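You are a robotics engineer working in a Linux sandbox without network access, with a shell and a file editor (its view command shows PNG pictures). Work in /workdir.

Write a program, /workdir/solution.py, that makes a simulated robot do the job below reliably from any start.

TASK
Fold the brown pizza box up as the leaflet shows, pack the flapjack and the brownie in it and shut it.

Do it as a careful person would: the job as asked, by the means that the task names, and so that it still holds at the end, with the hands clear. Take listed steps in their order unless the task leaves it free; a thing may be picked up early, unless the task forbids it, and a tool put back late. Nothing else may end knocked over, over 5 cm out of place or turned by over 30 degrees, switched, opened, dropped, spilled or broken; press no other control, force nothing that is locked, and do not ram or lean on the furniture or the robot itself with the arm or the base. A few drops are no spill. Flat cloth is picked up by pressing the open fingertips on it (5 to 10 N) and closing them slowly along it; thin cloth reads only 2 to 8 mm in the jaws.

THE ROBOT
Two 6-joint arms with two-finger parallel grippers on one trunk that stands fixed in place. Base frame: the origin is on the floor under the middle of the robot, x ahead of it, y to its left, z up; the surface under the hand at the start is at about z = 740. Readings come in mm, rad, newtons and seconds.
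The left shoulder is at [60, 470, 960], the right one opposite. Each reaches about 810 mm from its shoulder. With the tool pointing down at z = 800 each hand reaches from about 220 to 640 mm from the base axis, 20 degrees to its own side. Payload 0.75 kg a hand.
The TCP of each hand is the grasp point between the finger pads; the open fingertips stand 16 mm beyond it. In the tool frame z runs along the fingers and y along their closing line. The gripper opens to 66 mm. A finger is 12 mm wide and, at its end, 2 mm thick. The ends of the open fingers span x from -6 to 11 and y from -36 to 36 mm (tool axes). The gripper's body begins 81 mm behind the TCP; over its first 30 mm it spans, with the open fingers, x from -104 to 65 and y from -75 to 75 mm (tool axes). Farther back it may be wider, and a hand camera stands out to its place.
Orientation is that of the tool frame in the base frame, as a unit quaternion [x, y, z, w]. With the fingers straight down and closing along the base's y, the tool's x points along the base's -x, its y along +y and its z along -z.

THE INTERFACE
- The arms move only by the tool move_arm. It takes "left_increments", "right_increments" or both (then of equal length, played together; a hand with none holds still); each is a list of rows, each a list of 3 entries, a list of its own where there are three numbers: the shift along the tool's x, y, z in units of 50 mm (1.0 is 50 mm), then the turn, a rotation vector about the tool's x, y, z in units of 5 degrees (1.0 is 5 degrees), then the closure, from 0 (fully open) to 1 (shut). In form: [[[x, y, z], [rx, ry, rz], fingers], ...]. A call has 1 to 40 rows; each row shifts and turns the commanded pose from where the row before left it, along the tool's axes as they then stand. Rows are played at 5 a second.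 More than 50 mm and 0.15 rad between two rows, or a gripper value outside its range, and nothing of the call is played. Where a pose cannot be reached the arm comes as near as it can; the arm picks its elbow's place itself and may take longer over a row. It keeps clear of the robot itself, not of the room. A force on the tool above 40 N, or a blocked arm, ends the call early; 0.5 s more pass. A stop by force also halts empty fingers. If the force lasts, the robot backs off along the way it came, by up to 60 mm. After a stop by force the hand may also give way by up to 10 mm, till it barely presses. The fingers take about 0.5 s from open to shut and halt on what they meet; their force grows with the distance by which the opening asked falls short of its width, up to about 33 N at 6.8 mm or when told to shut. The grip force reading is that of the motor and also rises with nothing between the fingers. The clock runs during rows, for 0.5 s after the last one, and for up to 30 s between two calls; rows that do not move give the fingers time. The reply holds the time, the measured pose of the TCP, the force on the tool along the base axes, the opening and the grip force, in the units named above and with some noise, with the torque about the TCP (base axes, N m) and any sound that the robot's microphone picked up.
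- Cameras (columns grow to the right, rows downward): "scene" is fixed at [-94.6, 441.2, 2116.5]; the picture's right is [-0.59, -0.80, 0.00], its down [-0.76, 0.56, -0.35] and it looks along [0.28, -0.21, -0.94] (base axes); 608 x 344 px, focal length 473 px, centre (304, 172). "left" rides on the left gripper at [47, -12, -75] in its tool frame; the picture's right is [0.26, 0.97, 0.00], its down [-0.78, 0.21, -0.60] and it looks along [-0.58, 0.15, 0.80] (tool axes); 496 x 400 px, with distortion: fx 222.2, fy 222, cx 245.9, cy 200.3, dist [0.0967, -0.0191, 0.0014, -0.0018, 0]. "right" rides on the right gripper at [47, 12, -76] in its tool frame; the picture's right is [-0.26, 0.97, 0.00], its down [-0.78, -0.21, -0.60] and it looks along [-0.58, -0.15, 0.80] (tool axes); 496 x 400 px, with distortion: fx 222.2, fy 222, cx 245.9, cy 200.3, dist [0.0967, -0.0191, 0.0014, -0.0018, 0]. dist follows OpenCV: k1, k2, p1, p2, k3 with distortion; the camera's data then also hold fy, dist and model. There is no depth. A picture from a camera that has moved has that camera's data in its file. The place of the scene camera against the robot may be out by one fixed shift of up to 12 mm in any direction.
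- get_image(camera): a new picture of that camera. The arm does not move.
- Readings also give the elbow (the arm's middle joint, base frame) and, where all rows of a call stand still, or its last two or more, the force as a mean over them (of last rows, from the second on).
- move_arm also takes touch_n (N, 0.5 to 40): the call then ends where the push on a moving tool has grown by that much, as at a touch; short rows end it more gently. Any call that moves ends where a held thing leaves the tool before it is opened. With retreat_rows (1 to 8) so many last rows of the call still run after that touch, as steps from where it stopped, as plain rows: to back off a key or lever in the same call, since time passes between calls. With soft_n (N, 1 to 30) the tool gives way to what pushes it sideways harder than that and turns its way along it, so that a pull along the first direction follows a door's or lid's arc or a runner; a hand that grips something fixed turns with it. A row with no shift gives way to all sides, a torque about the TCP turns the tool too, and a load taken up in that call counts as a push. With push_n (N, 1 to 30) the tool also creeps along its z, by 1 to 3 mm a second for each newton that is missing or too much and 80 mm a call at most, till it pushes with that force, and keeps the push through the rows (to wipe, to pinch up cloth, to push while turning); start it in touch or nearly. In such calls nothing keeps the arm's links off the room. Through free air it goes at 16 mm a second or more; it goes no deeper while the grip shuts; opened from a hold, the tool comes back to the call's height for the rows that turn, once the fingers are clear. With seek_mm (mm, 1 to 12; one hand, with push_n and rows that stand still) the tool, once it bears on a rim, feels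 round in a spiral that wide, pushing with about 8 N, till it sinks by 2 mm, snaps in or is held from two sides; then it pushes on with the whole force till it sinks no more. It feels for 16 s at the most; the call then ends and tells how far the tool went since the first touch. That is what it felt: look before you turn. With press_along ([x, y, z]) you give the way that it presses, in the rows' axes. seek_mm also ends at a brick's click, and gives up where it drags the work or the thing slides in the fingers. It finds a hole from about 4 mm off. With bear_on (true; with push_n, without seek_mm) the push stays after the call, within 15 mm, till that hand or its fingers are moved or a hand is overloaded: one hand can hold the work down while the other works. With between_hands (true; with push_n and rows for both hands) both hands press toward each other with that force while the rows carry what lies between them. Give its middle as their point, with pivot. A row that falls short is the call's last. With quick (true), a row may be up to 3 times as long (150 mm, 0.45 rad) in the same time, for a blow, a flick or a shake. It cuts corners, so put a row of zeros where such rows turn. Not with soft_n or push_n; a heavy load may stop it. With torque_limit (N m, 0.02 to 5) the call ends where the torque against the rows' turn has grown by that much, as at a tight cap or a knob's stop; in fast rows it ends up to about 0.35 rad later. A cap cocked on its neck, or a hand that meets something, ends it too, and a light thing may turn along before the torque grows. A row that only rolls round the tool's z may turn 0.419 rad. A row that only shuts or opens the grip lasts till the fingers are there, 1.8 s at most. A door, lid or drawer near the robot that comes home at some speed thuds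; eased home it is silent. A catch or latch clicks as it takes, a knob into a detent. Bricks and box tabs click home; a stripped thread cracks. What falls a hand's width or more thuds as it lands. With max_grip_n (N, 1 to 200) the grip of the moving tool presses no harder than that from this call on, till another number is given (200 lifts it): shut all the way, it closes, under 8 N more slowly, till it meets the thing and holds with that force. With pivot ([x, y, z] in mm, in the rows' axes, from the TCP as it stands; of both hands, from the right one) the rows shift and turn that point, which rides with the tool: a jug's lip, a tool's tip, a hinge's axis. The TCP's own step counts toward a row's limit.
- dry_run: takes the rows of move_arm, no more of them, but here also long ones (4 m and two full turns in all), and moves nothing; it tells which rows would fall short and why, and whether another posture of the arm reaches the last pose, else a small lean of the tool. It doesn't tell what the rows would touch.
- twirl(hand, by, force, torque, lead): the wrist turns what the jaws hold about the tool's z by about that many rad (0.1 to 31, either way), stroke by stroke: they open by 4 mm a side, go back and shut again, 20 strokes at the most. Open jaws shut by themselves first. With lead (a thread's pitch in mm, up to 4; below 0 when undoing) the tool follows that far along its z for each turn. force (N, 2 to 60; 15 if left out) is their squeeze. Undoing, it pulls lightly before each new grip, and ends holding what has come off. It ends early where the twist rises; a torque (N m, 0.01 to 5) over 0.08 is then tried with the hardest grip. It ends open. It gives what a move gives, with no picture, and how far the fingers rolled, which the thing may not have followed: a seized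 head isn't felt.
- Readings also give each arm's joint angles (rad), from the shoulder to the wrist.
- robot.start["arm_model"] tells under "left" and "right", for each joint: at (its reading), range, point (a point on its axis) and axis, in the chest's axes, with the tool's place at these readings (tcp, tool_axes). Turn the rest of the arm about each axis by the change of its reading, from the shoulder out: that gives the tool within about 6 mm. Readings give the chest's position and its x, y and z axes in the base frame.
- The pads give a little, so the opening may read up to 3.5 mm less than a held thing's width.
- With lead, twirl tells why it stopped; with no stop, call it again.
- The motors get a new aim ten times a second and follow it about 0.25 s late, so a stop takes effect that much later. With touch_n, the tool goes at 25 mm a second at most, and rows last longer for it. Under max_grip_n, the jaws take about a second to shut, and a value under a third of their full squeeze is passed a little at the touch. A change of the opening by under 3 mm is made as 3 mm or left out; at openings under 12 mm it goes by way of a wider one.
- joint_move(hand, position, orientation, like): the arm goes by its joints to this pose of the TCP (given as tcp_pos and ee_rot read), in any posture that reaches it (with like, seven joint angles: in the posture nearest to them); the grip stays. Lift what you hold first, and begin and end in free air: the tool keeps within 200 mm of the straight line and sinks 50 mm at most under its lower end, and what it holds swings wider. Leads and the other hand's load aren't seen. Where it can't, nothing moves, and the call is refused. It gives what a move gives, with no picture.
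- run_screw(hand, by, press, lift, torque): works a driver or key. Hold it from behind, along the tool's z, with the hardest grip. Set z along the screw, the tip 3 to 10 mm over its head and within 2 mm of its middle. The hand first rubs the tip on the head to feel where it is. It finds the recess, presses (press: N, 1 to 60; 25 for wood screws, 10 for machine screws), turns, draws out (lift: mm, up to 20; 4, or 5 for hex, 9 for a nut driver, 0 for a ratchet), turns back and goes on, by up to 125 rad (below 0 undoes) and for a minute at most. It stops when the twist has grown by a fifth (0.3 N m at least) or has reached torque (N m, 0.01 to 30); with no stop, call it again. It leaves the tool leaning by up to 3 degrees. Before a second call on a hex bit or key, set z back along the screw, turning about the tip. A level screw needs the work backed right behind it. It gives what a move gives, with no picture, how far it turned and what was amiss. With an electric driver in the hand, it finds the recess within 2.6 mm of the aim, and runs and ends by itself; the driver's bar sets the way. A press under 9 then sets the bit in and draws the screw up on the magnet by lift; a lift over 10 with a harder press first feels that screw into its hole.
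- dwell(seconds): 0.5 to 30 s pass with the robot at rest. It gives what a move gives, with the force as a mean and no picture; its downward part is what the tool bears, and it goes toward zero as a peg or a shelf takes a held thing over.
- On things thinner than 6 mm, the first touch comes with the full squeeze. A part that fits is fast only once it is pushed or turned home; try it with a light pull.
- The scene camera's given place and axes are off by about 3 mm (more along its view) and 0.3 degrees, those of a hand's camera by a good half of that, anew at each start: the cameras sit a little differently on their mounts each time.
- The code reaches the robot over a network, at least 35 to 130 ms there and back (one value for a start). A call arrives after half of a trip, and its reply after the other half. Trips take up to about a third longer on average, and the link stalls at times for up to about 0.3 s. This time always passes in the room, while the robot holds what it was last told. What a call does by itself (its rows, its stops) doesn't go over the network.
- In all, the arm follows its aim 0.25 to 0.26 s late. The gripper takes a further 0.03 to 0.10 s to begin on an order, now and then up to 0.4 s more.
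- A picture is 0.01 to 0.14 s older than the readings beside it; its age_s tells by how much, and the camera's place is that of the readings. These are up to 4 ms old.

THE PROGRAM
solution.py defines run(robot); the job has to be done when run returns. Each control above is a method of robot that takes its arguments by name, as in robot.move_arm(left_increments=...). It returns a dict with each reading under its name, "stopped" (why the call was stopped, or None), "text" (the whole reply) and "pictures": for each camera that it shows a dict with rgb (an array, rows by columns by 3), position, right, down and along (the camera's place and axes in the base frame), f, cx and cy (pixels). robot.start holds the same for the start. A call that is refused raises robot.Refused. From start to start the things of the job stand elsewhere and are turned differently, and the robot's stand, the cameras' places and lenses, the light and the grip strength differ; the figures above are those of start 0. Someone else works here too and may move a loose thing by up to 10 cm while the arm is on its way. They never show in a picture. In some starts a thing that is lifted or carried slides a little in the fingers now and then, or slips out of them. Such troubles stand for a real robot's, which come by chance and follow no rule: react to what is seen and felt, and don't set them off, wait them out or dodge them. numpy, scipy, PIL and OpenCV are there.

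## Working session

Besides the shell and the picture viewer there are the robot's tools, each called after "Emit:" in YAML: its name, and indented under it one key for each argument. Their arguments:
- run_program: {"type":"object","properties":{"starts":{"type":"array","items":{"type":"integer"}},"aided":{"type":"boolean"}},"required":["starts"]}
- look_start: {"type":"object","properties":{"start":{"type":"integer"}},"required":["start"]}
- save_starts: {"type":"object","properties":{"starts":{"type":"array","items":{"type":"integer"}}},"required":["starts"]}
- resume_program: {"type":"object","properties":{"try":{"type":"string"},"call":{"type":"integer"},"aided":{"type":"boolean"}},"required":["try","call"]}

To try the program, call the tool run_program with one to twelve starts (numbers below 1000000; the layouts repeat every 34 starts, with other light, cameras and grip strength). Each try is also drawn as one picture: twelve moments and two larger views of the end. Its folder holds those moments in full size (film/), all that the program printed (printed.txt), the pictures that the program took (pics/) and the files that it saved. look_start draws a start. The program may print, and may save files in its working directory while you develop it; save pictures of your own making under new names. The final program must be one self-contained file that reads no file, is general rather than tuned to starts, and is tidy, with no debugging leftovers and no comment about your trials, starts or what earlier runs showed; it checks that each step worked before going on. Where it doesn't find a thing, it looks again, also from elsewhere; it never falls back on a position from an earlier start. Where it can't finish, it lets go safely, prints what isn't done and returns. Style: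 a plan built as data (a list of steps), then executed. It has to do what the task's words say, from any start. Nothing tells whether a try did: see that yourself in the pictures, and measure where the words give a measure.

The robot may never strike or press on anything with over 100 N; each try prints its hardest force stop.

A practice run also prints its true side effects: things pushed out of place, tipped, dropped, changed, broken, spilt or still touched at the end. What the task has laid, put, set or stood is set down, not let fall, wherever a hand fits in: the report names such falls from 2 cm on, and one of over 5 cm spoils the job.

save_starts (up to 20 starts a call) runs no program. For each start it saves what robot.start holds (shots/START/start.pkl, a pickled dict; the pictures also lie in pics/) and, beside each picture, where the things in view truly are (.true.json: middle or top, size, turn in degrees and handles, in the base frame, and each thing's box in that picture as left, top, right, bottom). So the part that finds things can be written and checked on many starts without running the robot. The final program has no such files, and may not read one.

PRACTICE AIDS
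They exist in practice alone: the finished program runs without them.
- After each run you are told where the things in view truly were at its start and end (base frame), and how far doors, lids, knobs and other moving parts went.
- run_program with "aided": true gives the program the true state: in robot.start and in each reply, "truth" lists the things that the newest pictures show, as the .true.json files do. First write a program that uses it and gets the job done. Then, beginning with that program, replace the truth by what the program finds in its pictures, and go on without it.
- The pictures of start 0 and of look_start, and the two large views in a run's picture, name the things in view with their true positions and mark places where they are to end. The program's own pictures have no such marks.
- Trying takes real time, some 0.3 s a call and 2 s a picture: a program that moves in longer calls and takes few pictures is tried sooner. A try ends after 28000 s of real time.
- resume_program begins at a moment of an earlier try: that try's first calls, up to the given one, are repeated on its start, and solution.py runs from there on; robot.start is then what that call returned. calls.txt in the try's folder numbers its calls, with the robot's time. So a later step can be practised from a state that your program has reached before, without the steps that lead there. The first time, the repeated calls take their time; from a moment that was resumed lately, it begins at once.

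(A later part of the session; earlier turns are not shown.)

```bash
cd /workdir && cat src/k_bars.py
```

```text
# ---------------------------------------------------------------- handling the bars

BAR_GRIP = 4.0                         # well under what dents them
LIFT = 42.0
HANDY = 6.0                            # with this much to spare, a bar is within reach
# Held so lightly, a bar droops unless it is taken by its middle.
GRIP_TILTS, GRIP_ROLLS = grid(range(-50, 51, 10), (0, 180)).T
GRIPS = shift(0, 6 * sin(GRIP_TILTS), 4 + 5 * sin(abs(GRIP_TILTS))) @ pointing(90, GRIP_TILTS, GRIP_ROLLS)
GRIP_COSTS = abs(GRIP_TILTS) / 12
ALL_GRIPS = slice(None)
PACKING_GRIPS = abs(GRIP_TILTS) <= 20  # these fit into the box
PLAIN_GRIPS = GRIP_TILTS % 20 == 0
# Where shut fingers may touch a bar to nudge it: frames whose x points the way that they go.
SIDE_CONTACTS = [turn('z', heading) @ shift(-26, along) for heading in (0, 180) for along in (-35, 0, 35)]
SIDE_CONTACTS += [turn('z', heading) @ shift(-62.5) for heading in (90, 270)]
TOP_CONTACTS = [shift(x, y, BAR.thickness) @ turn('z', heading)
                for x, y, heading in grid((-12, 12), (-42, 0, 42), range(0, 360, 45))]
TOP_TOUCH = 3.0                        # enough to draw a bar along, and well under what dents it
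NUDGE_TILTS = np.array([0, 10, 20, 30, 38, 44, 50])
GYRATION = 56.0                        # how far from its middle the friction under a bar acts


def spare_at(rig, arm, poses, gap, bar):
    """How much an arm has to spare with its hand at each of the poses, where it may touch only that bar.
    With no bar given, the loose things do not count."""
    spare = np.minimum(arm.solve(poses)[1], ENOUGH)
    able = spare > 0
    if able.any():
        balls = placed(poses[able], hand_balls(gap))
        loose = 2 * apart(balls, thinned(rig.room.loose_balls(bar), 12)) + 8 if bar else np.inf
        spare[able] = np.minimum(spare[able], np.minimum(rig.room.clearance(balls), loose).min(1))
    return spare


def grip_spare(rig, arm, bar, poses, grips=ALL_GRIPS):
    """For each pose of a bar and each grip, how much the arm has to spare in taking it or laying it down so."""
    hands = poses[..., None, :, :] @ GRIPS[grips]
    spare = np.minimum(*(spare_at(rig, arm, shift(z=z) @ hands, OPEN, bar) for z in (0, 50))) - GRIP_COSTS[grips]
    return np.minimum(spare, rig.room.clearance(placed(poses, BAR_BALLS)).min(-1, keepdims=True) + 18)


def ease(rig, poses, grips=PACKING_GRIPS):
    """How much an arm has to spare in reaching for a bar at each of the poses, in the best of these grips."""
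    return np.max([grip_spare(rig, arm, None, poses, grips) for arm in rig.arms], (0, -1))


def bar_room(rig, bar, poses):
    """How much room a bar has on the table at each of the poses."""
    balls = placed(poses, BAR_BALLS)
    room = np.minimum(rig.room.clearance(balls, low=True), apart(balls, thinned(rig.room.loose_balls(bar), 12)) + 8)
    return np.minimum(room, rig.room.support(balls[..., :3]) - 15).min(-1)


def settle(rig, arm, way):
    """Go to a waypoint, and tell the shift that makes up for how far off the fingers come to rest."""
    rig.go(arm, [replace(way, rest=1)])
    return shift(*(way.pose - arm.tip)[:3, 3].clip(-4, 4) / 2)


def check_bar(arm):
    if not arm.holds_bar:
        raise Trouble(f'the {arm.name} hand has no bar in it')


def take_bar(rig, arm, bar, grip):
    rig.travel_to(arm, shift(z=50) @ bar.pose @ grip, OPEN)
    rig.confirm(arm, bar)
    correction = settle(rig, arm, Way(shift(z=22) @ bar.pose @ grip))
    rig.confirm(arm, bar)
    pose = correction @ bar.pose @ grip
    rig.go(arm, [Way(shift(z=22) @ pose), Way(pose, pace=8)])
    for rise in (0, 3, 6):             # so light a grip does not close while the fingertips rub on the table
        if arm.width >= BAR_WIDTHS[1]:
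            rig.go(arm, [Way(shift(z=rise) @ pose, 0, rest=7)], max_grip_n=BAR_GRIP)
    check_bar(arm)
    bar.fallen = True                  # unless it gets laid down
    rig.go(arm, [Way(shift(z=LIFT) @ pose, 0, pace=8)])
    check_bar(arm)


def lay_bar(rig, arm, bar, grip, target, height):
    """Carry the bar that is held to so high over its target, lower it, let go and rise again."""
    pose = target @ grip
    rig.travel_to(arm, shift(z=height) @ pose, 0, bar, grip)
    pose = settle(rig, arm, Way(shift(z=15) @ pose, 0, pace=12)) @ pose
    check_bar(arm)
    rig.go(arm, [Way(pose, 0, pace=4, rest=1)])
    free = arm.width + 9
    rig.go(arm, [Way(pose, free, rest=4)])
    rig.room.put(bar, place_of(target))
    bar.fallen = False
    rig.go(arm, [Way(shift(z=max(height, 50)) @ pose, free, pace=12)], max_grip_n=FULL_GRIP)


def move_bar(rig, arm, bar, grip, target, height):
    """Take a bar to the target. If that fails while the bar is still held, it is laid back."""
    bar.lost = True
    take_bar(rig, arm, bar, grip)
    try:
        lay_bar(rig, arm, bar, grip, target, height)
    except Trouble:
        if arm.holds_bar:
            arm.sync()
            lay_bar(rig, arm, bar, grip, bar.pose, LIFT)
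        else:
            bar.expect_place(place_of(arm.tip @ inv(grip)), 30, 30)
        raise


def hindrance(clashes):
    """How bad it is to be in the way of these needs: the sooner the worse."""
    return np.r_[100, .85 ** np.arange(1, len(clashes))] @ clashes


def bar_hindrance(bar, needs):
    return hindrance([bar.height > 0 or in_the_way(bar, *need) for need in needs])


def parking_spots(rig, bar, needs, most):
    """Poses for a bar and their merit. Best are those clear of all needs; of use are those that hinder less than
    so much, and those from which an arm can take the bar on to one of these."""
    room = rig.room
    poses = on_table(*grid(range(-10, 790, 30), range(-610, 950, 30), range(0, 180, 30)).T)
    poses = poses[(room.support(poses[:, :3, 3]) > 55) & (cdist(poses[:, :3, 3], room.cut_off).min(1) > 90)]
    poses = poses[bar_room(rig, bar, poses) > 15]
    poses = poses[ease(rig, poses) > 2 * HANDY]
    gaps = np.array([bar_gap(poses[:, None], thinned(floor, 8), on_table(*places[::-2].T)).min(1)
                     for floor, places in needs])
    hinders = hindrance(gaps < BAR_GAP + 6)
    merit = np.where(hinders > 0, gaps[0].clip(0, 45) / 9 - 3 * hinders, 24 + gaps.min(0).clip(0, 65) / 5)
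    merit = direct = np.where(hinders <= most, merit, -np.inf)
    for arm in () if bar.handed_on else rig.arms:
        spare = grip_spare(rig, arm, bar, poses, PLAIN_GRIPS)
        onward = np.where(spare > 8, direct[:, None], -np.inf).max(0, initial=-np.inf)
        merit = np.maximum(merit, np.where(spare > 10, onward + spare / 4, -np.inf).max(1) - 14)
    return poses[np.isfinite(merit)], merit[np.isfinite(merit)]


def parking_options(rig, bar, spots, merit):
    """Score, arm, grip and pose for laying a bar on one of the spots."""
    for arm in rig.arms:
        pick = grip_spare(rig, arm, bar, bar.pose)
        for k, about in itertools.product(np.flatnonzero(pick > 0), (0, 180)):
            targets = spots @ turn('z', about)
            spare = np.minimum(grip_spare(rig, arm, bar, targets, [k])[:, 0], pick[k])
            far = norm((targets - bar.pose)[:, :3, 3], axis=1)
            turned = abs(wrap(atan(targets[:, 1, 0], targets[:, 0, 0]) - bar.state[2]))
            scores = merit - far / 120 - turned / 60 - np.maximum(14 - spare, 0) ** 2 / 20
            scores[(spare < 2) | (far + turned < 25)] = -np.inf
            best = np.argsort(-scores)[:6]
            yield from ((scores[n], arm, GRIPS[k], targets[n]) for n in best if scores[n] > -np.inf)


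def park(rig, bar, needs, most=0):
    """Lay a bar aside, where it hinders the needs by so much at the most. Tells whether there was a place for it."""
    for _ in range(6):
        options = list(parking_options(rig, bar, *parking_spots(rig, bar, needs, most)))
        if not options:
            break
        _, arm, grip, target = max(options, key=lambda option: option[0])
        start, end = (arm.solve(shift(z=LIFT) @ pose @ grip)[0] for pose in (bar.pose, target))
        if rig.route(arm, start, end, 0, bar, grip) is not None:
            move_bar(rig, arm, bar, grip, target, LIFT)
            rig.confirm(arm, bar)
            bar.lost, bar.handed_on = False, bar_hindrance(bar, needs) > most
            rig.go_home(arm)
            return True
        rig.room.cut_off.append(target[:3, 3])
    return False


def pushed(contact, far):
    """Where a bar gets to, in its own frame, when a finger goes so far along the x of a frame on its side."""
    pose = shift()
    for _ in range(int(far / 5)):
        lever = (pose @ contact - pose)[1::-1, 3] * [-1, 1] / GYRATION
        step = np.linalg.solve(np.eye(2) + np.outer(lever, lever), 5 * contact[:2, 0])
        pose = shift(*step) @ pose @ turn('z', np.degrees(lever @ step / GYRATION))
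    return pose


def stroke(rig, arm, bar, contact, far):
    """The waypoints, in the bar's frame, by which shut fingers best go so far from a contact, and their merit.
    The fingers may lean differently at the two ends."""
    azimuth, roll, tilt = grid(range(0, 360, 20), range(0, 360, 90), NUDGE_TILTS).T
    hands = shift(z=5 * sin(tilt)) @ pointing(azimuth, tilt, roll)
    if contact[2, 3] == bar.shape.thickness:
        along, load = np.array([0, 0, far, far]), -TOP_TOUCH * UP
    else:
        overhang = 12 * np.tan(np.radians(tilt + 15)) * np.maximum(-cos(azimuth), 0)
        along, load, hands = np.array([-9, -9, far, far - 8]), 0 * UP, shift(-7 - overhang, 0, 4) @ hands
    points = contact @ shift(along, 0, np.array([45, 0, 0, 45]))
    poses = (points[:, None] @ hands).reshape(2, 2, -1, len(NUDGE_TILTS), 4, 4)
    spare = spare_at(rig, arm, bar.pose @ poses, 0, bar).min(1)
    merit = np.where(spare > -1, np.minimum(spare, 16) - NUDGE_TILTS / 8, -np.inf)
    k = merit.max(2).min(0).argmax()
    above, start, end, away = np.vstack([poses[n, :, k, merit[n, k].argmax()] for n in (0, 1)])
    ways = [Way(above, 0), Way(start, 0, load, pace=8, rest=1), Way(end, 0, load, pace=8), Way(away, 0, pace=8)]
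    return merit.max(2)[:, k].min(), ways


def nudging_options(rig, bar, contacts):
    """Score, arm, waypoints and the bar's move for the strokes that make it easier to reach."""
    for contact, far in itertools.product(contacts, (30, 50, 70, 90)):
        moved = np.array([pushed(contact, part * far) for part in (0, .5, 1)])
        room = bar_room(rig, bar, bar.pose @ moved)
        reach = np.minimum([ease(rig, bar.pose @ moved, grips) for grips in (PACKING_GRIPS, ALL_GRIPS)], 16).mean(0)
        if room[1:].min() >= min(10, room[0] - 3) and reach[-1] > reach[0] + 4:
            for arm in rig.arms:
                merit, ways = stroke(rig, arm, bar, contact, far)
                if merit > -np.inf:
                    yield merit + reach[-1] - far / 25, arm, ways, moved[-1]


def toppling_options(rig, bar):
    """The same for the strokes that tip a bar from its edge onto its face."""
    for heading, arm in itertools.product(turn('z', [0, 180]), rig.arms):
        move = heading @ shift(36)
        room = np.minimum(bar_room(rig, bar, bar.pose @ move @ shift(z=[0, 45])), 20).sum()
        merit, ways = stroke(rig, arm, bar, heading @ shift(-8, 0, 36), 30)
        if merit > -np.inf and room > -30:
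            yield merit + room + min(ease(rig, bar.pose @ move), 16), arm, ways, move


def shove(rig, bar, options):
    """Do the best of these strokes. Tells whether there was one."""
    options = list(options)
    if options:
        _, arm, (above, *ways), move = max(options, key=lambda option: option[0])
        bar.lost = True
        rig.travel_to(arm, bar.pose @ above.pose, 0)
        rig.confirm(arm, bar)
        rig.go(arm, ways, bar.pose)
        bar.shape = BAR
        bar.expect_place(place_of(bar.pose @ move), 12, 10)
        rig.go_home(arm)
    return bool(options)


def nudge(rig, bar, contacts):
    """Slide a bar that is hard to reach along the table by one of the contacts. Tells whether that could be done."""
    return ease(rig, bar.pose) <= HANDY and shove(rig, bar, nudging_options(rig, bar, contacts))


def lay_flat(rig, bar):
    """Tip a bar over if it stands on its edge, till it is seen to lie flat."""
    for _ in range(3):
        if bar.shape is BAR_ON_EDGE and shove(rig, bar, toppling_options(rig, bar)):
            seek_bar(rig, bar)
    if bar.shape is BAR_ON_EDGE:
        raise Trouble(f'the {bar.name} cannot be laid flat')


def make_way(rig, bar, needs):
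    """Do what can be done about a bar that is in the way of a need. Tells whether to choose the box's places anew."""
    hinders = bar_hindrance(bar, needs)
    if not hinders:
        return False
    if park(rig, bar, needs, hinders / 2) or bar.parking > PARKING and nudge(rig, bar, SIDE_CONTACTS):
        bar.parking = 2 * PARKING
        return True
    bar.parking *= 3
    return bar.parking < 30 * PARKING


class Pack(Step):
    """Lay a bar across the base of the box."""
    order = ('put', 'leave')

    def __init__(self, bar, v, front):
        self.bar, self.slot = bar, shift(0, v, CARD) @ turn('z', 90)
        self.front = front             # the bar has to lie behind this line

    @property
    def title(self):
        return f'pack the {self.bar.name}'

    def situation(self, angles):
        return tuple(np.round(self.bar.state / 5))

    def make_ready(self, rig, later):
        """A bar that is hard to reach waits till the other is out of the way, and is then brought nearer."""
        box, spare = rig.room.box, ease(rig, self.bar.pose)
        if spare > HANDY:
            return False
        if isinstance(later[0], Pack) and ease(rig, later[0].bar.pose) > spare:
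            self.bar, later[0].bar = later[0].bar, self.bar
            return True
        needs = [(floor_balls([box.angles]), box.state[None, :3])]
        return nudge(rig, self.bar, SIDE_CONTACTS) or park(rig, self.bar, needs) or nudge(rig, self.bar, TOP_CONTACTS)

    def parts(self, angles):
        return [(self.packing(grip, cost, about) for grip, cost in zip(GRIPS, GRIP_COSTS) for about in (0, 180))]

    def packing(self, grip, cost, about):
        put, pick = self.slot @ turn('z', about) @ grip, self.bar.pose @ grip
        return Role({'put': [Way(shift(z=75) @ put, 0), Way(put, 0)], 'leave': [Way(shift(z=75) @ put, 60)]}, cost,
                    (shift(z=50) @ pick, pick))

    def perform(self, rig, hand):
        grip = inv(self.bar.pose) @ hand.role.pick[-1]
        move_bar(rig, hand.arm, self.bar, grip, rig.room.box.pose @ hand.role.beats['put'][-1].pose @ inv(grip), 75)

    def done(self, rig):
        room, bar = rig.room, self.bar
        for aside in ASIDE[:2]:
            if bar.lost and not bar.fallen:        # even if it fell into the box, it is to be laid there properly
                find_bar([rig.look_over(room.box.pose[:3, 3], aside)], room, bar)
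        u, v, _ = apply(inv(room.box.pose) @ bar.pose, with_column(bar.shape.border[0], 0)).T
        if bar.lost or abs(u).max() > 90 or v.max() > 93 or v.min() < self.front:
            return False
        room.bars.remove(bar)
        return True
```

```bash
cd /workdir && cat src/l_run.py src/c_box.py src/j_move.py
```

```text
# ---------------------------------------------------------------- the plan and carrying it out

ATTEMPTS = 6
PREPARATIONS = 20                      # moves of the box or the bars ahead of one step


def make_plan(flapjack, brownie):
    """The leaflet's steps, with the bars packed before the lid is shut."""
    wings = [Crease(f'{side} wing', 50, 91, 90) for side in SIDES]
    return [
        *[Crease(f'{side} wall', 57.7, 89, 85, [f'{side} front ear', f'{side} back ear']) for side in SIDES],
        *[Ear(side, end) for end in ('front', 'back') for side in SIDES],
        RaiseFront(),
        RollFront(),
        *wings,
        Crease('flap', 50, 62, 45),
        RaiseLid(wings),
        Pack(flapjack, 36, 2),
        Pack(brownie, -31, -88),
        Shut(),
    ]


def prepare(rig, stations, steps):
    """Bring the box to where the first of the steps can be done, with no bar in the way. Gives its cast."""
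    room, moves = rig.room, 0
    for _ in range(PREPARATIONS):
        for bar in room.bars:
            if bar.lost:
                seek_bar(rig, bar)
            lay_flat(rig, bar)
        if steps[0].make_ready(rig, steps[1:]):
            continue
        needs = stations.needs(steps, stations.choose(steps, moves))
        if any(make_way(rig, bar, needs) for bar in room.bars):
            continue
        floor, places = needs[0]
        blocking = [bar for bar in room.bars if in_the_way(bar, floor, places, 4)]
        if any(nudge(rig, bar, TOP_CONTACTS) for bar in blocking):
            continue
        if blocking:
            raise Trouble('a bar is in the way')
        if len(places) == 1:
            return Casting(rig, steps[0], room.box.angles).best(places[0])
        Slide().along(rig, places)
        rig.withdraw()
        inspect(rig, [{}])
        moves += 1
    raise Trouble('the box did not get to its place')


def seen_done(rig, step, guesses):
    """Take the hands away and look whether the step has worked."""
    for _ in range(2):
        rig.recover()
        try:
            inspect(rig, guesses, step.focus)
            return step.done(rig)
        except Trouble as trouble:
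            print(f'{step.title}: {trouble}')
    raise Trouble('the box cannot be made out')


def carry_out(rig, stations, steps):
    """Do the first of the steps, till it is seen to be done."""
    step = steps[0]
    for earlier in step.relies_on:
        if not earlier.done(rig):
            with suppress(Trouble):
                carry_out(rig, stations, [earlier] + steps)
    for _ in range(ATTEMPTS):
        guesses = [{}]
        try:
            cast = prepare(rig, stations, steps)
            guesses += step.mishaps + step.course[-1:]
            lead, *helps = cast.roles
            step.perform(rig, Hand(rig, cast.arm, lead), *(Hand(rig, rig.other(cast.arm), role) for role in helps))
            guesses.reverse()
        except Trouble as trouble:
            print(f'{step.title}: {trouble}')
        if seen_done(rig, step, guesses):
            return
    raise Trouble(f'could not {step.title}')


def run(robot):
    rig, bars = Rig(robot), [Bar(name) for name in TINTS]
    plan = make_plan(*bars)
    try:
        survey(rig, bars)
        stations = Stations(rig)
        while plan:
            carry_out(rig, stations, plan)
            plan.pop(0)
        print('The box is folded, packed and shut.')
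    except (Trouble, robot.Refused) as trouble:
        print(f'Given up: {trouble}. Not done:', '; '.join(step.title for step in plan))
        with suppress(Trouble, robot.Refused):
            rig.recover()


# ---------------------------------------------------------------- the things
# Box frame: origin under the middle of the base, x to the right side wall, y toward the lid.

CARD = 3.0
PARKING = 6.0                          # what it costs to lay a bar aside, where a move of the box costs about 3


@dataclass
class Panel:
    outline: np.ndarray                # on the flat blank
    parent: str = ''
    hinge: tuple = (0, 0, 0)           # a point of the crease, and the way from the panel across it

    @property
    def crease(self):
        """A frame on the table under the crease, its x pointing away from the panel."""
        return shift(*self.hinge[:2]) @ turn('z', self.hinge[2])


def both_sides(half):
    return np.array(half + [(-x, y) for x, y in reversed(half)], float)


def blank_panels():
    panels = {
        'base': Panel(both_sides([(86.5, -91.5), (86.5, 91.5)])),
        'front wall': Panel(both_sides([(88, -148.5), (88, -91.5)]), 'base', (0, -91.5, 90)),
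        'wall top': Panel(both_sides([(84.2, -155.4), (84.2, -148.5)]), 'front wall', (0, -148.5, 90)),
        'inner wall': Panel(both_sides([(34, -211.5), (35, -214.5), (63, -214.5), (64, -211.5), (81.4, -211.5),
                                        (84.2, -155.4)]), 'wall top', (0, -155.4, 90)),
        'back wall': Panel(both_sides([(88, 91.5), (88, 148.5)]), 'base', (0, 91.5, -90)),
        'lid': Panel(both_sides([(83.5, 148.5), (83.5, 322)]), 'back wall', (0, 148.5, -90)),
        'flap': Panel(both_sides([(78.3, 322), (66.4, 372)]), 'lid', (0, 322, -90)),
    }
    wall = np.array([(86.5, -88.3), (144.2, -88.3), (144.2, 88.3), (86.5, 88.3)])
    ear = np.array([(89, 88.3), (142.4, 88.3), (142.4, 126.5), (132.5, 148.2), (89, 148.2)])
    wing = np.array([(82, 154), (92, 156.7), (104, 164.3), (115.5, 178.5), (124, 192.5), (132, 209.5), (132, 296.5),
                     (82, 316.3)])
    for side, u in (('right', 1), ('left', -1)):
        panels[f'{side} wall'] = Panel(wall * [u, 1], 'base', (86.5 * u, 0, 90 + 90 * u))
        panels[f'{side} wing'] = Panel(wing * [u, 1], 'lid', (82 * u, 250, 90 + 90 * u))
        for end, v in (('back', 1), ('front', -1)):
            panels[f'{side} {end} ear'] = Panel(ear * [u, v], f'{side} wall', (86.5 * u, 88.3 * v, -90 * v))
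    return panels


def rim(outline, spacing, inset=0.0):
    """Points along an outline, and the way outward at each."""
    ahead = np.roll(outline, -1, 0)
    sense = np.sign((outline[:, 0] * ahead[:, 1] - outline[:, 1] * ahead[:, 0]).sum())
    points, normals = [], []
    for a, b in zip(outline, ahead):
        length, along = norm(b - a), unit(b - a)
        if length > 3 * inset:
            for s in np.linspace(inset, length - inset, int((length - 2 * inset) / spacing + 1.5)):
                points.append(a + along * s)
                normals.append(sense * np.array([along[1], -along[0]]))
    return np.array(points), np.array(normals)


def with_column(points, value):
    return np.c_[points, np.broadcast_to(value, len(points))]


class Shape:
    """Flat panels joined by creases. Its state is x, y, yaw and one angle for each panel."""

    def __init__(self, panels, thickness):
        self.panels, self.thickness, self.names = panels, thickness, list(panels)
        self.pivots = [p.crease @ shift(z=thickness / 2) for p in panels.values()]
        rims = [rim(p.outline, 5, 3) for p in panels.values()]
        self.rim, self.normal = np.vstack([r[0] for r in rims]), np.vstack([r[1] for r in rims])
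        self.owner = np.concatenate([np.full(len(r[0]), k) for k, r in enumerate(rims)])
        self.border = [rim(p.outline, 20)[0] for p in panels.values()]

    def parts(self, state):
        """For each panel, the pose that takes it from the flat blank to its place."""
        poses = {'': on_table(state[..., 0], state[..., 1], state[..., 2])}
        for k, ((name, panel), pivot) in enumerate(zip(self.panels.items(), self.pivots)):
            poses[name] = poses[panel.parent] @ pivot @ turn('y', state[..., 3 + k]) @ inv(pivot)
        return np.stack([poses[name] for name in self.names], -3)

    def state(self, angles, place=(0, 0, 0)):
        return np.r_[place, [angles.get(name, 0.0) for name in self.names]]

    def outlines(self, state):
        """For each panel, points round its underside where it is now."""
        return [apply(part, with_column(border, 0)) for part, border in zip(self.parts(state), self.border)]

    def balls(self, state, without=()):
        points = []
        for name, pose, border in zip(self.names, self.parts(state), self.border):
            middle = border.mean(0)
            for scale in (1, .65, .3) if np.ptp(border, axis=0).min() > 100 else (1,):
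                if name not in without:
                    points.append(apply(pose, with_column(middle + scale * (border - middle), self.thickness / 2)))
        return with_column(np.vstack(points), self.thickness / 2)


BOX = Shape(blank_panels(), CARD)
BAR = Shape({'bar': Panel(both_sides([(26, -62.5), (26, 62.5)]))}, 16.0)
BAR_ON_EDGE = Shape({'bar': Panel(both_sides([(7.5, -62.5), (7.5, 62.5)]))}, 50.0)      # less its rounded corners
BAR_BALLS = BAR.balls(BAR.state({})) - [0, 0, TABLE, 0]
CARRIED_BALLS = np.vstack([BAR_BALLS, BAR_BALLS - abs(BAR_BALLS[:, 1:2]) * [0, 0, .25, 0]])     # an end may droop
# Weights for the logarithms of red, green and blue, over the table's, and a constant: 1 on that bar, 0 on card.
TINTS = {'flapjack': (-7.5, 14.4, -6.9, -.7), 'brownie': (5.7, -9.1, 3.4, 0)}


class Thing:
    """What is believed about one thing: its state and the covariance of that."""

    def __init__(self, shape, place):
        self.shape, self.state = shape, shape.state({}, place)
        self.cov = np.eye(len(self.state)) * 1e-6

    @property
    def pose(self):
        return on_table(*self.state[:3])

    @property
    def angles(self):
        return dict(zip(self.shape.names, self.state[3:]))

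    def expect(self, index, value, spread):
        self.state[index] = value
        self.cov[index], self.cov[:, index] = 0, 0
        self.cov[index, index] = np.square(spread)

    def expect_place(self, place, mm, degrees):
        self.expect([0, 1, 2], place, [mm, mm, degrees])

    def expect_angles(self, angles, spread):
        for name, angle in angles.items():
            self.expect(3 + self.shape.names.index(name), angle, spread)

    def roughly(self, mm, degrees, fold_degrees=0):
        """The same belief, but less sure of the place and of the creases that are folded."""
        belief = Thing(self.shape, self.state[:3])
        belief.expect_place(self.state[:3], mm, degrees)
        belief.expect_angles({name: angle for name, angle in self.angles.items() if abs(angle) > 3}, fold_degrees)
        return belief

    def balls(self):
        return self.shape.balls(self.state)


class Bar(Thing):
    def __init__(self, name):
        super().__init__(BAR, (400, 0, 0))
        self.name = name
        self.lost = True               # it may lie elsewhere
        self.height = 0.0              # of what it lies on
        self.parking = PARKING
        self.handed_on = False         # it has been laid down for the other arm to take
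        self.fallen = False            # it has slipped out of a hand and has not been laid down since

    @property
    def shapes(self):
        """The ways in which it may have come to rest."""
        return [BAR, BAR_ON_EDGE] if self.fallen else [BAR]

    @property
    def pose(self):
        return shift(z=self.height) @ super().pose


# ---------------------------------------------------------------- moving the box


class Slide(Step):
    """Take the box by a side wall, or press on the flat blank with both fingertips, and slide it along a path."""
    order = ('take', 'leave')
    touched = WALLS

    def parts(self, angles):
        grips = list(wall_grips(angles, (-45, 0, 45), (-40, -20, 0, 20, 40)))
        return [map(self.pinching, grips) if grips else self.dragging()]

    @staticmethod
    def pinching(grip):
        return Role({'take': taking(grip) + [Way(shift(z=2) @ grip, 0)], 'leave': leaving(grip)},
                    cost=4 * (1 + grip[2, 2]) * 5 + abs(grip[1, 3]) / 20)

    @staticmethod
    def dragging():
        for v, azimuth, tilt, roll in itertools.product((-35, 35, 235), range(0, 360, 30), TILTS, (0, 180)):
            hand = pointing(azimuth, tilt, roll)
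            above, near, on = (shift(0, v, z + 5 * sin(tilt)) @ hand for z in (70, CARD + 9, CARD))
            yield Role({'take': [Way(above), Way(near), Way(on, load=-3 * UP, pace=3), Way(on, load=-14 * UP, rest=1)],
                        'leave': [Way(on), Way(near, pace=5), Way(above)]}, cost=abs(tilt - 30) / 6 + v / 60)

    def leg(self, rig, path):
        """The hand and the role that get farthest along the path, and how far."""
        part, options = Casting(rig, self, rig.room.box.angles).lead, []
        for arm in rig.arms:
            q, spare = map(np.array, zip(*(part.fitness(arm, rig.room, on_table(*place)) for place in path)))
            spare[1:][abs(np.diff(q, axis=0)).max((2, 3)) > 60] = -1
            spare = np.minimum.accumulate(spare)
            for role, own in zip(part.roles, spare.T):
                count = max((own > 3).sum(), min((own > 0).sum(), 3))
                options.append((count, min(own[count - 1], 15) - role.cost, arm, role))
        count, _, arm, role = max(options, key=lambda option: option[:2])
        if count < 2:
            raise Trouble('no hand can move the box')
        return Hand(rig, arm, role), count

    def along(self, rig, path):
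        box = rig.room.box
        hand, count = self.leg(rig, path)
        hand.come('take')
        held = hand.role.beats['take'][-1]
        if held.gap:
            hand.feel('take', UP)
        else:
            hand.play('take')
            check_pinch(hand)
        held, lag = held.within(inv(box.pose) @ hand.frame), hand.lag
        ways = []
        for before, place in zip(path, path[1:count]):
            way = held.within(on_table(*place))
            heading = unit((way.pose - on_table(*before) @ held.pose)[:3, 3])
            ways.append(replace(way, load=way.load - .3 * way.load[2] * heading, pace=16))
        rig.go(hand.arm, ways)
        hand.frame = on_table(*path[count - 1]) @ inv(box.pose) @ hand.frame
        goal, onward = ways[-1].pose[:2, 3] + hand.frame[:2, :2] @ lag[:2], np.zeros(2)
        for _ in range(2):
            short = goal - hand.arm.tip[:2, 3]
            if norm(short) > 2:
                onward = (onward + short) / max(1, norm(onward + short) / 12)
                rig.go(hand.arm, [replace(ways[-1], pace=5)], shift(*onward))
        box.expect_place(path[count - 1], 10, 3)
        hand.play('leave')
```

```bash
cd /workdir && cat src/e_rig.py src/h_plan.py
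```

```text
# ---------------------------------------------------------------- the room and moving about in it


class Room:
    """Where everything is."""

    def __init__(self, shoulders):
        self.shoulders = np.array(shoulders)
        self.leaflet = None            # a frame at the middle of its lower edge, x toward the wall
        self.box, self.bars = None, []
        self.cut_off = [np.zeros(3)]   # places on the table to which no way was found

    def clearance(self, balls, low=False):
        """The gap between each ball and the robot's mount, the leaflet and the wall. Low ones pass under the plate."""
        x, y, z, r = np.moveaxis(balls, -1, 0)
        aside = np.hypot(x - self.shoulders[0, 0], abs(y) - abs(self.shoulders[0, 1]))
        plate = np.max([x - PLATE_FRONT, z - PLATE_TOP, abs(y) - PLATE_END], 0)
        gap = np.minimum(plate, np.maximum(aside - 95, z - self.shoulders[0, 2] - 50))
        gap = np.where(low, np.hypot(x, y) - PLATE_FRONT, gap)
        if self.leaflet is None:
            return np.minimum(gap, z - TABLE - LEAFLET_HEIGHT - 10) - r
        deep, along, high = np.moveaxis(apply(inv(self.leaflet), balls[..., :3]), -1, 0)
        board = np.maximum(high * sin(LEAFLET_LEAN) - deep * cos(LEAFLET_LEAN),
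                           np.maximum(abs(along) - LEAFLET_WIDTH / 2, high - LEAFLET_HEIGHT))
        return np.minimum(gap, np.minimum(board - 10, TABLE_BACK - deep)) - r

    def support(self, points):
        """How far inside the table's edges these points lie."""
        deep, along, _ = np.moveaxis(apply(inv(self.leaflet), points), -1, 0)
        return np.minimum(np.minimum(deep - TABLE_FRONT, TABLE_BACK - deep), TABLE_END - abs(along))

    def put(self, bar, place):
        """Note where a bar lies, and whether that is on the card."""
        bar.expect_place(place, 4, 2)
        flat = [outline[:, :2].astype(np.float32) for outline in BOX.outlines(self.box.state)
                if outline[:, 2].max() < TABLE + 12]
        points = apply(bar.pose, with_column(.8 * bar.shape.border[0], 0))[:, :2]
        bar.height = CARD * any(cv2.pointPolygonTest(outline, point, False) > 0 for outline in flat for point in points)

    def loose_balls(self, but=None):
        things = [thing for thing in [self.box] + self.bars if thing not in (None, but)]
        return np.vstack([[0, 0, 0, 0]] + [thing.balls() for thing in things])


def search_way(start, target, clear):
    """Postures from start to target with clear ways between them, found by growing branches from both ends; or None."""
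    random, trees = np.random.default_rng(0), ([[start]], [[target]])
    for k in range(1200):
        own, other = trees[k % 2], trees[1 - k % 2]
        aim = np.clip((start + target) / 2 + random.normal(size=6) * [30, 30, 35, 50, 25, 70], *LIMITS)
        branch = min(own, key=lambda branch: norm(branch[-1] - aim))
        new = branch[-1] + 25 * unit(aim - branch[-1])
        if clear(branch[-1], new):
            own.append(branch + [new])
            near = min(other, key=lambda branch: norm(branch[-1] - new))
            if clear(new, near[-1]):
                rest = (own[-1] + near[::-1])[::1 - k % 2 * 2]
                stops = [rest.pop(0)]
                while rest:
                    farthest = next((n for n in range(len(rest) - 1, 0, -1) if clear(stops[-1], rest[n])), 0)
                    stops, rest = stops + [rest[farthest]], rest[farthest + 1:]
                return stops
    return None


class Rig:
    """Both arms, their cameras and the room."""

    def __init__(self, robot):
        self.robot = robot
        self.arms = [Arm(name, robot.start) for name in ('left', 'right')]
        self.room = Room([arm.shoulder for arm in self.arms])
        self.heard, self.doubts = '', []

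    def other(self, arm):
        return self.arms[arm is self.arms[0]]

    def take(self, reply):
        """Note the readings, and give the reason if the call ended early."""
        short = re.search(r'(\w+) hand out of reach.*', reply['text'])
        for arm in self.arms:
            arm.read(reply)
            if reply['stopped']:
                arm.sent = arm.command(arm.q)      # a stop leaves the arm held where it is
            elif short:
                arm.sent = arm.command(arm.q, -arm.force)      # a row that falls short leaves it pressing
                arm.balks += [arm.q] * (arm.name == short[1])
        self.heard += ''.join(line for line in reply['text'].splitlines() if line.startswith('heard'))
        return reply['stopped'] or short and short[0]

    def play(self, aims, **options):
        """Lead the arms through their lists of aims, together. Where fingers only lose touch, they carry on."""
        count, done, stops = max(map(len, aims.values())), 0, 0
        aims = {arm: own + [arm.aim(arm.goal)] * (count - len(own)) for arm, own in aims.items()}
        while done < count:
            rows, served = {arm.name + '_increments': [] for arm in aims}, []
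            while done < count:
                parts = max(len(between(arm.sent, own[done][0], 48, 8.3)) for arm, own in aims.items())
                if len(served) + parts > 40:
                    break
                for arm, own in aims.items():
                    rows[arm.name + '_increments'] += arm.rows(*own[done], parts)
                served, done = served + [done] * parts, done + 1
            carrying = any(arm.holds_bar for arm in aims)
            stopped = self.take(self.robot.move_arm(**rows, **options))
            if stopped:
                if 'held thing left' not in stopped or carrying or stops > 5:
                    raise Trouble(stopped)
                row = re.search(r'row (\d+)', stopped)
                done, stops = served[min(int(row[1]), len(served)) - 1 if row else -1], stops + 1

    def go(self, arm, ways, within=np.eye(4), **options):
        self.play({arm: arm.aims([way.within(within) for way in ways])}, **options)

    def wait(self, seconds):
        self.take(self.robot.dwell(seconds=seconds))

    def look(self, arm=None):
        name = arm.name if arm else 'scene'
        view = View(self.robot.get_image(camera=name)['pictures'][name], arm)
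        for other in self.arms:
            if other is not arm:
                view.hide_balls(other.balls(other.q, other.width))
        return view

    def room_for(self, arm, q, gap, bar=None, grip=None):
        """How near the arm, and the bar that it holds in that grip, come to anything at each of these postures."""
        balls, other, caught = arm.balls(q, gap), self.other(arm), np.inf
        if bar:
            carried = arm.forward(q) @ inv(grip)
            balls = np.concatenate([placed(carried, CARRIED_BALLS), balls], -2)
            caught = np.maximum(self.room.support(carried[:, :3, 3]) - 25, 0)      # by the table, should it slip
        near = np.minimum(caught, apart(balls, other.balls(other.q, other.gap)).min(-1) - 10)
        outer = balls[..., :-UPPER_ARM_BALLS, :]
        things = np.minimum(apart(outer, self.room.loose_balls(bar)), outer[..., 2] - outer[..., 3] - TABLE)
        return np.minimum(near, np.minimum(things, self.room.clearance(outer)).min(-1))

    def route(self, arm, start, target, gap, *load):
        """A clear way in joint space from one posture to another, or None."""
        def rising(q, by):
            """Postures that lead straight up from one."""
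            heights = np.linspace(0, by, int(by / 70) + 2)[1:]
            ups, spare = arm.solve(shift(z=heights) @ arm.forward(q))
            return [up if able else q - [0, h / 12, 0, 0, 0, 0] for up, able, h in zip(ups, spare > 0, heights)]

        def through(stops):
            return np.vstack([arm.swing(a, b) for a, b in zip(stops, stops[1:])])

        def clear(*stops):
            path = through(stops)
            near_ends = (at_ends + cdist(path, [start, target]) / 2).min(1)
            needed = np.maximum(min(margin, *at_ends), np.minimum(near_ends, 6))
            return arm.slack(path).min() > slack and (self.room_for(arm, path, gap, *load) >= needed).all()

        at_ends = self.room_for(arm, np.array([start, target]), gap, *load) - 3
        slack = min(0, arm.slack(start), arm.slack(target)) - 6
        home = self.home(arm)
        middles = [rising((start + target) / 2, height)[-1:] for height in (25, 60, 140)]
        overhead = [np.r_[q[0], home[1:5], q[5]] for q in (start, target)]
        options = [[], *middles] + [rising(start, h) + rising(target, h)[::-1] for h in (50, 120)]
        options += [rising(start, up) + vias + rising(target, down)[::-1] for up, down in grid(*[(10, 80, 200)] * 2)
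                    for vias in (middles[-1], [home], overhead)]
        for margin, vias in itertools.product((20, 10), options):
            if clear(start, *vias, target):
                return through([start, *vias, target])
        stops = search_way(start, target, clear)
        if stops or min(norm(start - home), norm(target - home)) < 10:
            return stops and through(stops)
        legs = [self.route(arm, *ends, gap, *load) for ends in ((start, home), (home, target))]
        return None if any(leg is None for leg in legs) else np.vstack(legs)

    def travel(self, arm, target, gap=None, *load):
        """Bring a hand through free air to a posture."""
        arm.gap = arm.gap if gap is None else gap
        path = self.route(arm, arm.goal, target, arm.gap, *load)
        if path is None:
            raise Trouble(f'no clear way for the {arm.name} hand')
        try:
            self.play({arm: [arm.aim(q) for q in path]})
        finally:
            arm.sync()

    def travel_to(self, arm, pose, gap=None, *load):
        q, slack = arm.solve(pose)
        if slack < -10:
            raise Trouble(f'the {arm.name} hand cannot reach')
        self.travel(arm, q, gap, *load)

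    @staticmethod
    def home(arm):
        return np.array([-10 * arm.side, -25, 95, 0, 85, 0])

    def go_home(self, arm):
        if abs(arm.goal - self.home(arm)).max() > 5:
            self.travel(arm, self.home(arm))

    def withdraw(self):
        """Let go, draw the fingers back the way they point, and take both arms home."""
        arms = sorted(self.arms, key=lambda arm: -arm.tip[2, 3])
        busy = [arm for arm in arms if self.room_for(arm, arm.q[None], arm.width)[0] < 15 or arm.width > arm.gap + 1]
        for arm in arms:
            arm.goal, arm.load = arm.q, np.zeros(3)
        for arm in busy:
            arm.gap = OPEN if arm.width > 6 else 24 * (arm.width > 1)
        if busy:
            self.play({arm: [arm.aim(arm.goal)] * 3 for arm in busy}, max_grip_n=FULL_GRIP)
        for arm in busy:
            for back in (shift(z=25) @ arm.tip @ shift(z=-65), shift(z=70) @ arm.tip, arm.tip @ shift(z=-40)):
                if arm.solve(back)[1] > -8:
                    self.go(arm, [Way(back, arm.gap, pace=12)])
                    break
        for arm in arms:
            self.go_home(arm)

    def recover(self):
        """Withdraw, and try again if something stops a hand on its way."""
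        for _ in range(3):
            with suppress(Trouble):
                return self.withdraw()
        raise Trouble('the hands are not free')

    def confirm(self, arm, thing):
        """Correct a thing's place by what the hand's camera shows, till a picture needs no correction.

        A view that has raised a doubt before, about a place where the thing was then found after all, is a poor one.
        """
        first = thing.state[:3].copy()
        for _ in range(3):
            belief, view = thing.roughly(4, 1.5, 6), self.look(arm)
            view = view.of_bar(thing, self.room.box) if isinstance(thing, Bar) else view
            fit = fit_outline(view, thing.shape, belief.state, belief.cov, TIGHT, NARROW)
            if fit.due < 20:
                return
            if fit.share < .45 or norm((fit.state[:3] - first)[:2]) > 16:
                break
            thing.expect_place(fit.state[:3], 2, 1)
            if norm(fit.state[:2] - belief.state[:2]) < 2.5:
                return
        thing.expect_place(first, 4, 2)
        doubt = np.r_[first, arm.q / 2]
        if all(norm(doubt - earlier) > 8 for earlier in self.doubts):
            self.doubts.append(doubt)
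            raise Trouble('a thing is not where it was')

    def look_over(self, target, aside=(0, 0), height=340):
        """A view of the target from as nearly above it, or above a point beside it, as a hand can get."""
        options = []
        for arm in self.arms:
            q = self.viewpoints(arm, target, [height, height + 70], [0, 10, 20, 32, 45])
            off = norm((arm.forward(q) @ arm.camera)[:, :2, 3] - target[:2] - aside, axis=1)
            options += zip(off + norm(q - arm.goal, axis=1) / 3, itertools.repeat(arm), q)
        if not options:
            raise Trouble('no place to look from')
        _, arm, q = min(options, key=lambda option: option[0])
        self.go_home(self.other(arm))
        self.travel(arm, q, OPEN)
        view = self.look(arm)
        self.go_home(arm)
        return view

    def viewpoints(self, arm, target, distances, tilts):
        """Free postures in which the hand's camera has the target in view, clear of the fingers."""
        azimuth, tilt, roll, distance = grid(range(0, 360, 30), tilts, range(0, 360, 30), distances).T
        cameras = shift(*target) @ pointing(azimuth, tilt, roll) @ shift(z=-distance) @ turn('x', -14)
        q, slack = arm.solve(cameras @ inv(arm.camera))
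        q = q[slack > 10]
        return q[self.room_for(arm, q, OPEN) > 25] if len(q) else q


# ---------------------------------------------------------------- where the box has to lie

SPACING = np.array([20, 30, 8.])       # of the places that are weighed: x, y, yaw
SWING = np.array([1, 1, 4.])           # mm that a change of x, y and yaw counts as
LEAST_SPARE = 2.0
BAR_GAP = 20.0                         # a bar that comes nearer than this to the work is in its way
DRAG_TURN = .06                        # degrees that the flat blank can be turned for each mm that it is dragged


def box_room(room, course, places, supports=np.zeros((0, 2))):
    """How much room the box has at each of the places, while it goes through these angles."""
    poses = on_table(*places.T)
    spare = room.support(apply(poses, with_column(grid([-66, 66], [-70, 130]), 0))).min(1)
    spare = np.minimum(spare, room.support(apply(poses, with_column(supports, 0))).min(1, initial=np.inf))
    balls = thinned(np.vstack([BOX.balls(BOX.state(angles)) for angles in course]) - [0, 0, TABLE, 0], 16)
    for some in batches(np.flatnonzero(spare > 0), 500):
        world = placed(poses[some], balls)
        spare[some] = np.minimum(spare[some], room.clearance(world, low=balls[:, 2] < 25).min(1))
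    return spare


def bar_gap(bar_poses, floor, box_poses):
    """The gap between a bar and some balls that lie in the box's frame, as seen from above."""
    points = apply(inv(box_poses) @ bar_poses, with_column(BAR.border[0], 0))
    return cKDTree(floor[:, :2]).query(points[..., :2])[0].min(-1)


def crowding(bars, floor, places, gap=BAR_GAP):
    """For each bar and each place of the box, whether the bar is in the way of those balls."""
    gaps = np.array([bar_gap(bar.pose, floor, on_table(*places.T)) for bar in bars])
    return gaps.reshape(len(bars), len(places)) < gap


def in_the_way(bar, floor, places, least=BAR_GAP - 6):
    """Whether those balls come too near the bar at one place of the box, or on its way along several."""
    gaps = bar_gap(bar.pose, floor, on_table(*places.T))
    return gaps.min() < min(least, gaps[0] - 3 if len(places) > 1 else np.inf)


def move_costs(ends, starts, flat):
    """What it costs to move the box to each of the ends from each of the starts. Very short moves miss their aim."""
    far = cdist(ends * SWING, starts * SWING)
    most_turn = SPACING[2] / 2 + DRAG_TURN * cdist(ends[:, :2], starts[:, :2]) if flat else np.inf
    return np.where(abs(ends[:, 2:] - starts[:, 2]) < most_turn, 3 + far / 150 + 3 * (far < 12), np.inf)


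class Stations:
    """Weighs the places on the table for each step, and picks a row of them that takes few moves of the box."""

    def __init__(self, rig):
        self.rig, self.known = rig, {}
        axes = [np.arange(240, 750, SPACING[0]), np.arange(-360, 421, SPACING[1]),
                rig.room.box.state[2] + np.arange(-88, 89, SPACING[2])]
        self.places, self.shape = grid(*axes), tuple(map(len, axes))

    def spare(self, casting, step, angles, places):
        room = box_room(self.rig.room, [angles | change for change in step.course], places, step.supports)
        return np.array([min(free, casting.best(place).spare) if free > 0 else 0 for place, free in zip(places, room)])

    def weighed(self, step, angles, now=False):
        """The places that are free before the step, in numbered regions, what each has to spare for the step,
        and the floor that the step needs."""
        key = step, step.situation(angles) if now else None, *(len(arm.balks) for arm in self.rig.arms)
            casting, free = Casting(self.rig, step, angles, now), box_room(self.rig.room, [angles], self.places) > 3
            regions = ndimage.label(free.reshape(self.shape), np.ones((3, 3, 3)))[0].ravel()
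            spare = np.zeros(len(free))
            spare[free] = self.spare(casting, step, angles, self.places[free])
            self.known[key] = regions, spare, casting.floor

    def choose(self, steps, moves):
        """A place for each of the steps. The more moves the first has had, the less another is worth."""
        here, angles, bars = self.rig.room.box.state[:3], self.rig.room.box.angles, list(self.rig.room.bars)
        places = np.vstack([self.places, here])
        reached, total, crowded, history = np.array([len(self.places)]), np.zeros(1), np.zeros((len(bars), 1), bool), []
        for step in steps:
            regions, spare, floor = self.weighed(step, angles, not history)
            regions = np.r_[regions, regions[self.nearest_free(regions, here)]]
            staying = reached[-1] == len(self.places)
            spare = np.r_[spare, self.spare(Casting(self.rig, step, angles, not history), step, angles, here[None])
                          if staying else 0]
            able = np.flatnonzero(spare >= LEAST_SPARE)
            crowds = crowding(bars, floor, places[able], BAR_GAP + 10 * (able < len(self.places)))
            before, least = np.zeros(len(able), int), np.zeros(len(able))
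            for some in batches(np.arange(len(able)), 100):
                moving = move_costs(places[able[some]], places[reached], not standing_walls(angles))
                moving[regions[able[some], None] != regions[reached]] = np.inf
                moving[able[some] == len(self.places)] = np.inf
                moving += 0 if history else .5 + 2 * moves
                parking = np.einsum('b,bn,bm->nm', [bar.parking for bar in bars], crowds[:, some], ~crowded)
                costs = total + np.where(able[some, None] == reached, 0, moving) + parking
                before[some], least[some] = costs.argmin(1), costs.min(1)
            if not np.isfinite(least).any():
                raise Trouble(f'no place on the table to {step.title}')
            history.append((able, before))
            crowded = crowded[:, before] | crowds
            reached, total = able, least + np.maximum(16 - spare[able], 0) ** 2 / 20
            angles = angles | step.course[-1]
        k, row = total.argmin(), []
        for able, before in reversed(history):
            row.insert(0, places[able[k]])
            k = before[k]
        return row

    def needs(self, steps, row):
        """In turn, the floor that each move of the box and each step needs, and the box's places meanwhile."""
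        place, angles, needs = self.rig.room.box.state[:3], self.rig.room.box.angles, []
        for step, station in zip(steps, row):
            if not np.allclose(place, station):
                needs.append((floor_balls([angles]), self.path(step, angles, place, station)))
            needs.append((self.weighed(step, angles)[2], station[None]))
            place, angles = station, angles | step.course[-1]
        return needs

    def nearest_free(self, regions, place):
        return np.where(regions > 0, norm((self.places - place) * SWING, axis=1), np.inf).argmin()

    def path(self, step, angles, start, end):
        """Places that lead from one place to another, in straight stretches, and round the bars if that can be."""
        room, floor = self.rig.room, floor_balls([angles])
        free = self.places[self.weighed(step, angles)[0] > 0]
        hindrance = 1 + 8 * crowding(room.bars, floor, free).sum(0)
        a, b = cKDTree(free / SPACING).query_pairs(1.8, output_type='ndarray').T
        lengths = norm((free[a] - free[b]) * SWING, axis=1) * (hindrance[a] + hindrance[b])
        k, last = (norm((free - place) * SWING, axis=1).argmin() for place in (start, end))
        toward, corners = dijkstra(coo_matrix((lengths, (a, b)), (len(free),) * 2), False, last, True)[1], []
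        while k >= 0:
            corners.append(free[k])
            k = toward[k]
        corners, path = corners + [end], [start]
        crowded = crowding(room.bars, floor, np.array(corners[2:] + [end]), BAR_GAP - 6).any(1)
        avoided = list(itertools.compress(room.bars, ~crowded))
        while corners:
            for k in reversed(range(len(corners))):
                line = np.linspace(path[-1], corners[k], int(norm((corners[k] - path[-1]) * SWING) / 15) + 2)
                spare = box_room(room, [angles], line)
                if spare.min() > min(3, spare[0] - 1) and not any(in_the_way(bar, floor, line) for bar in avoided):
                    break
            path, corners = path + list(line[1:]), corners[k + 1:]
```

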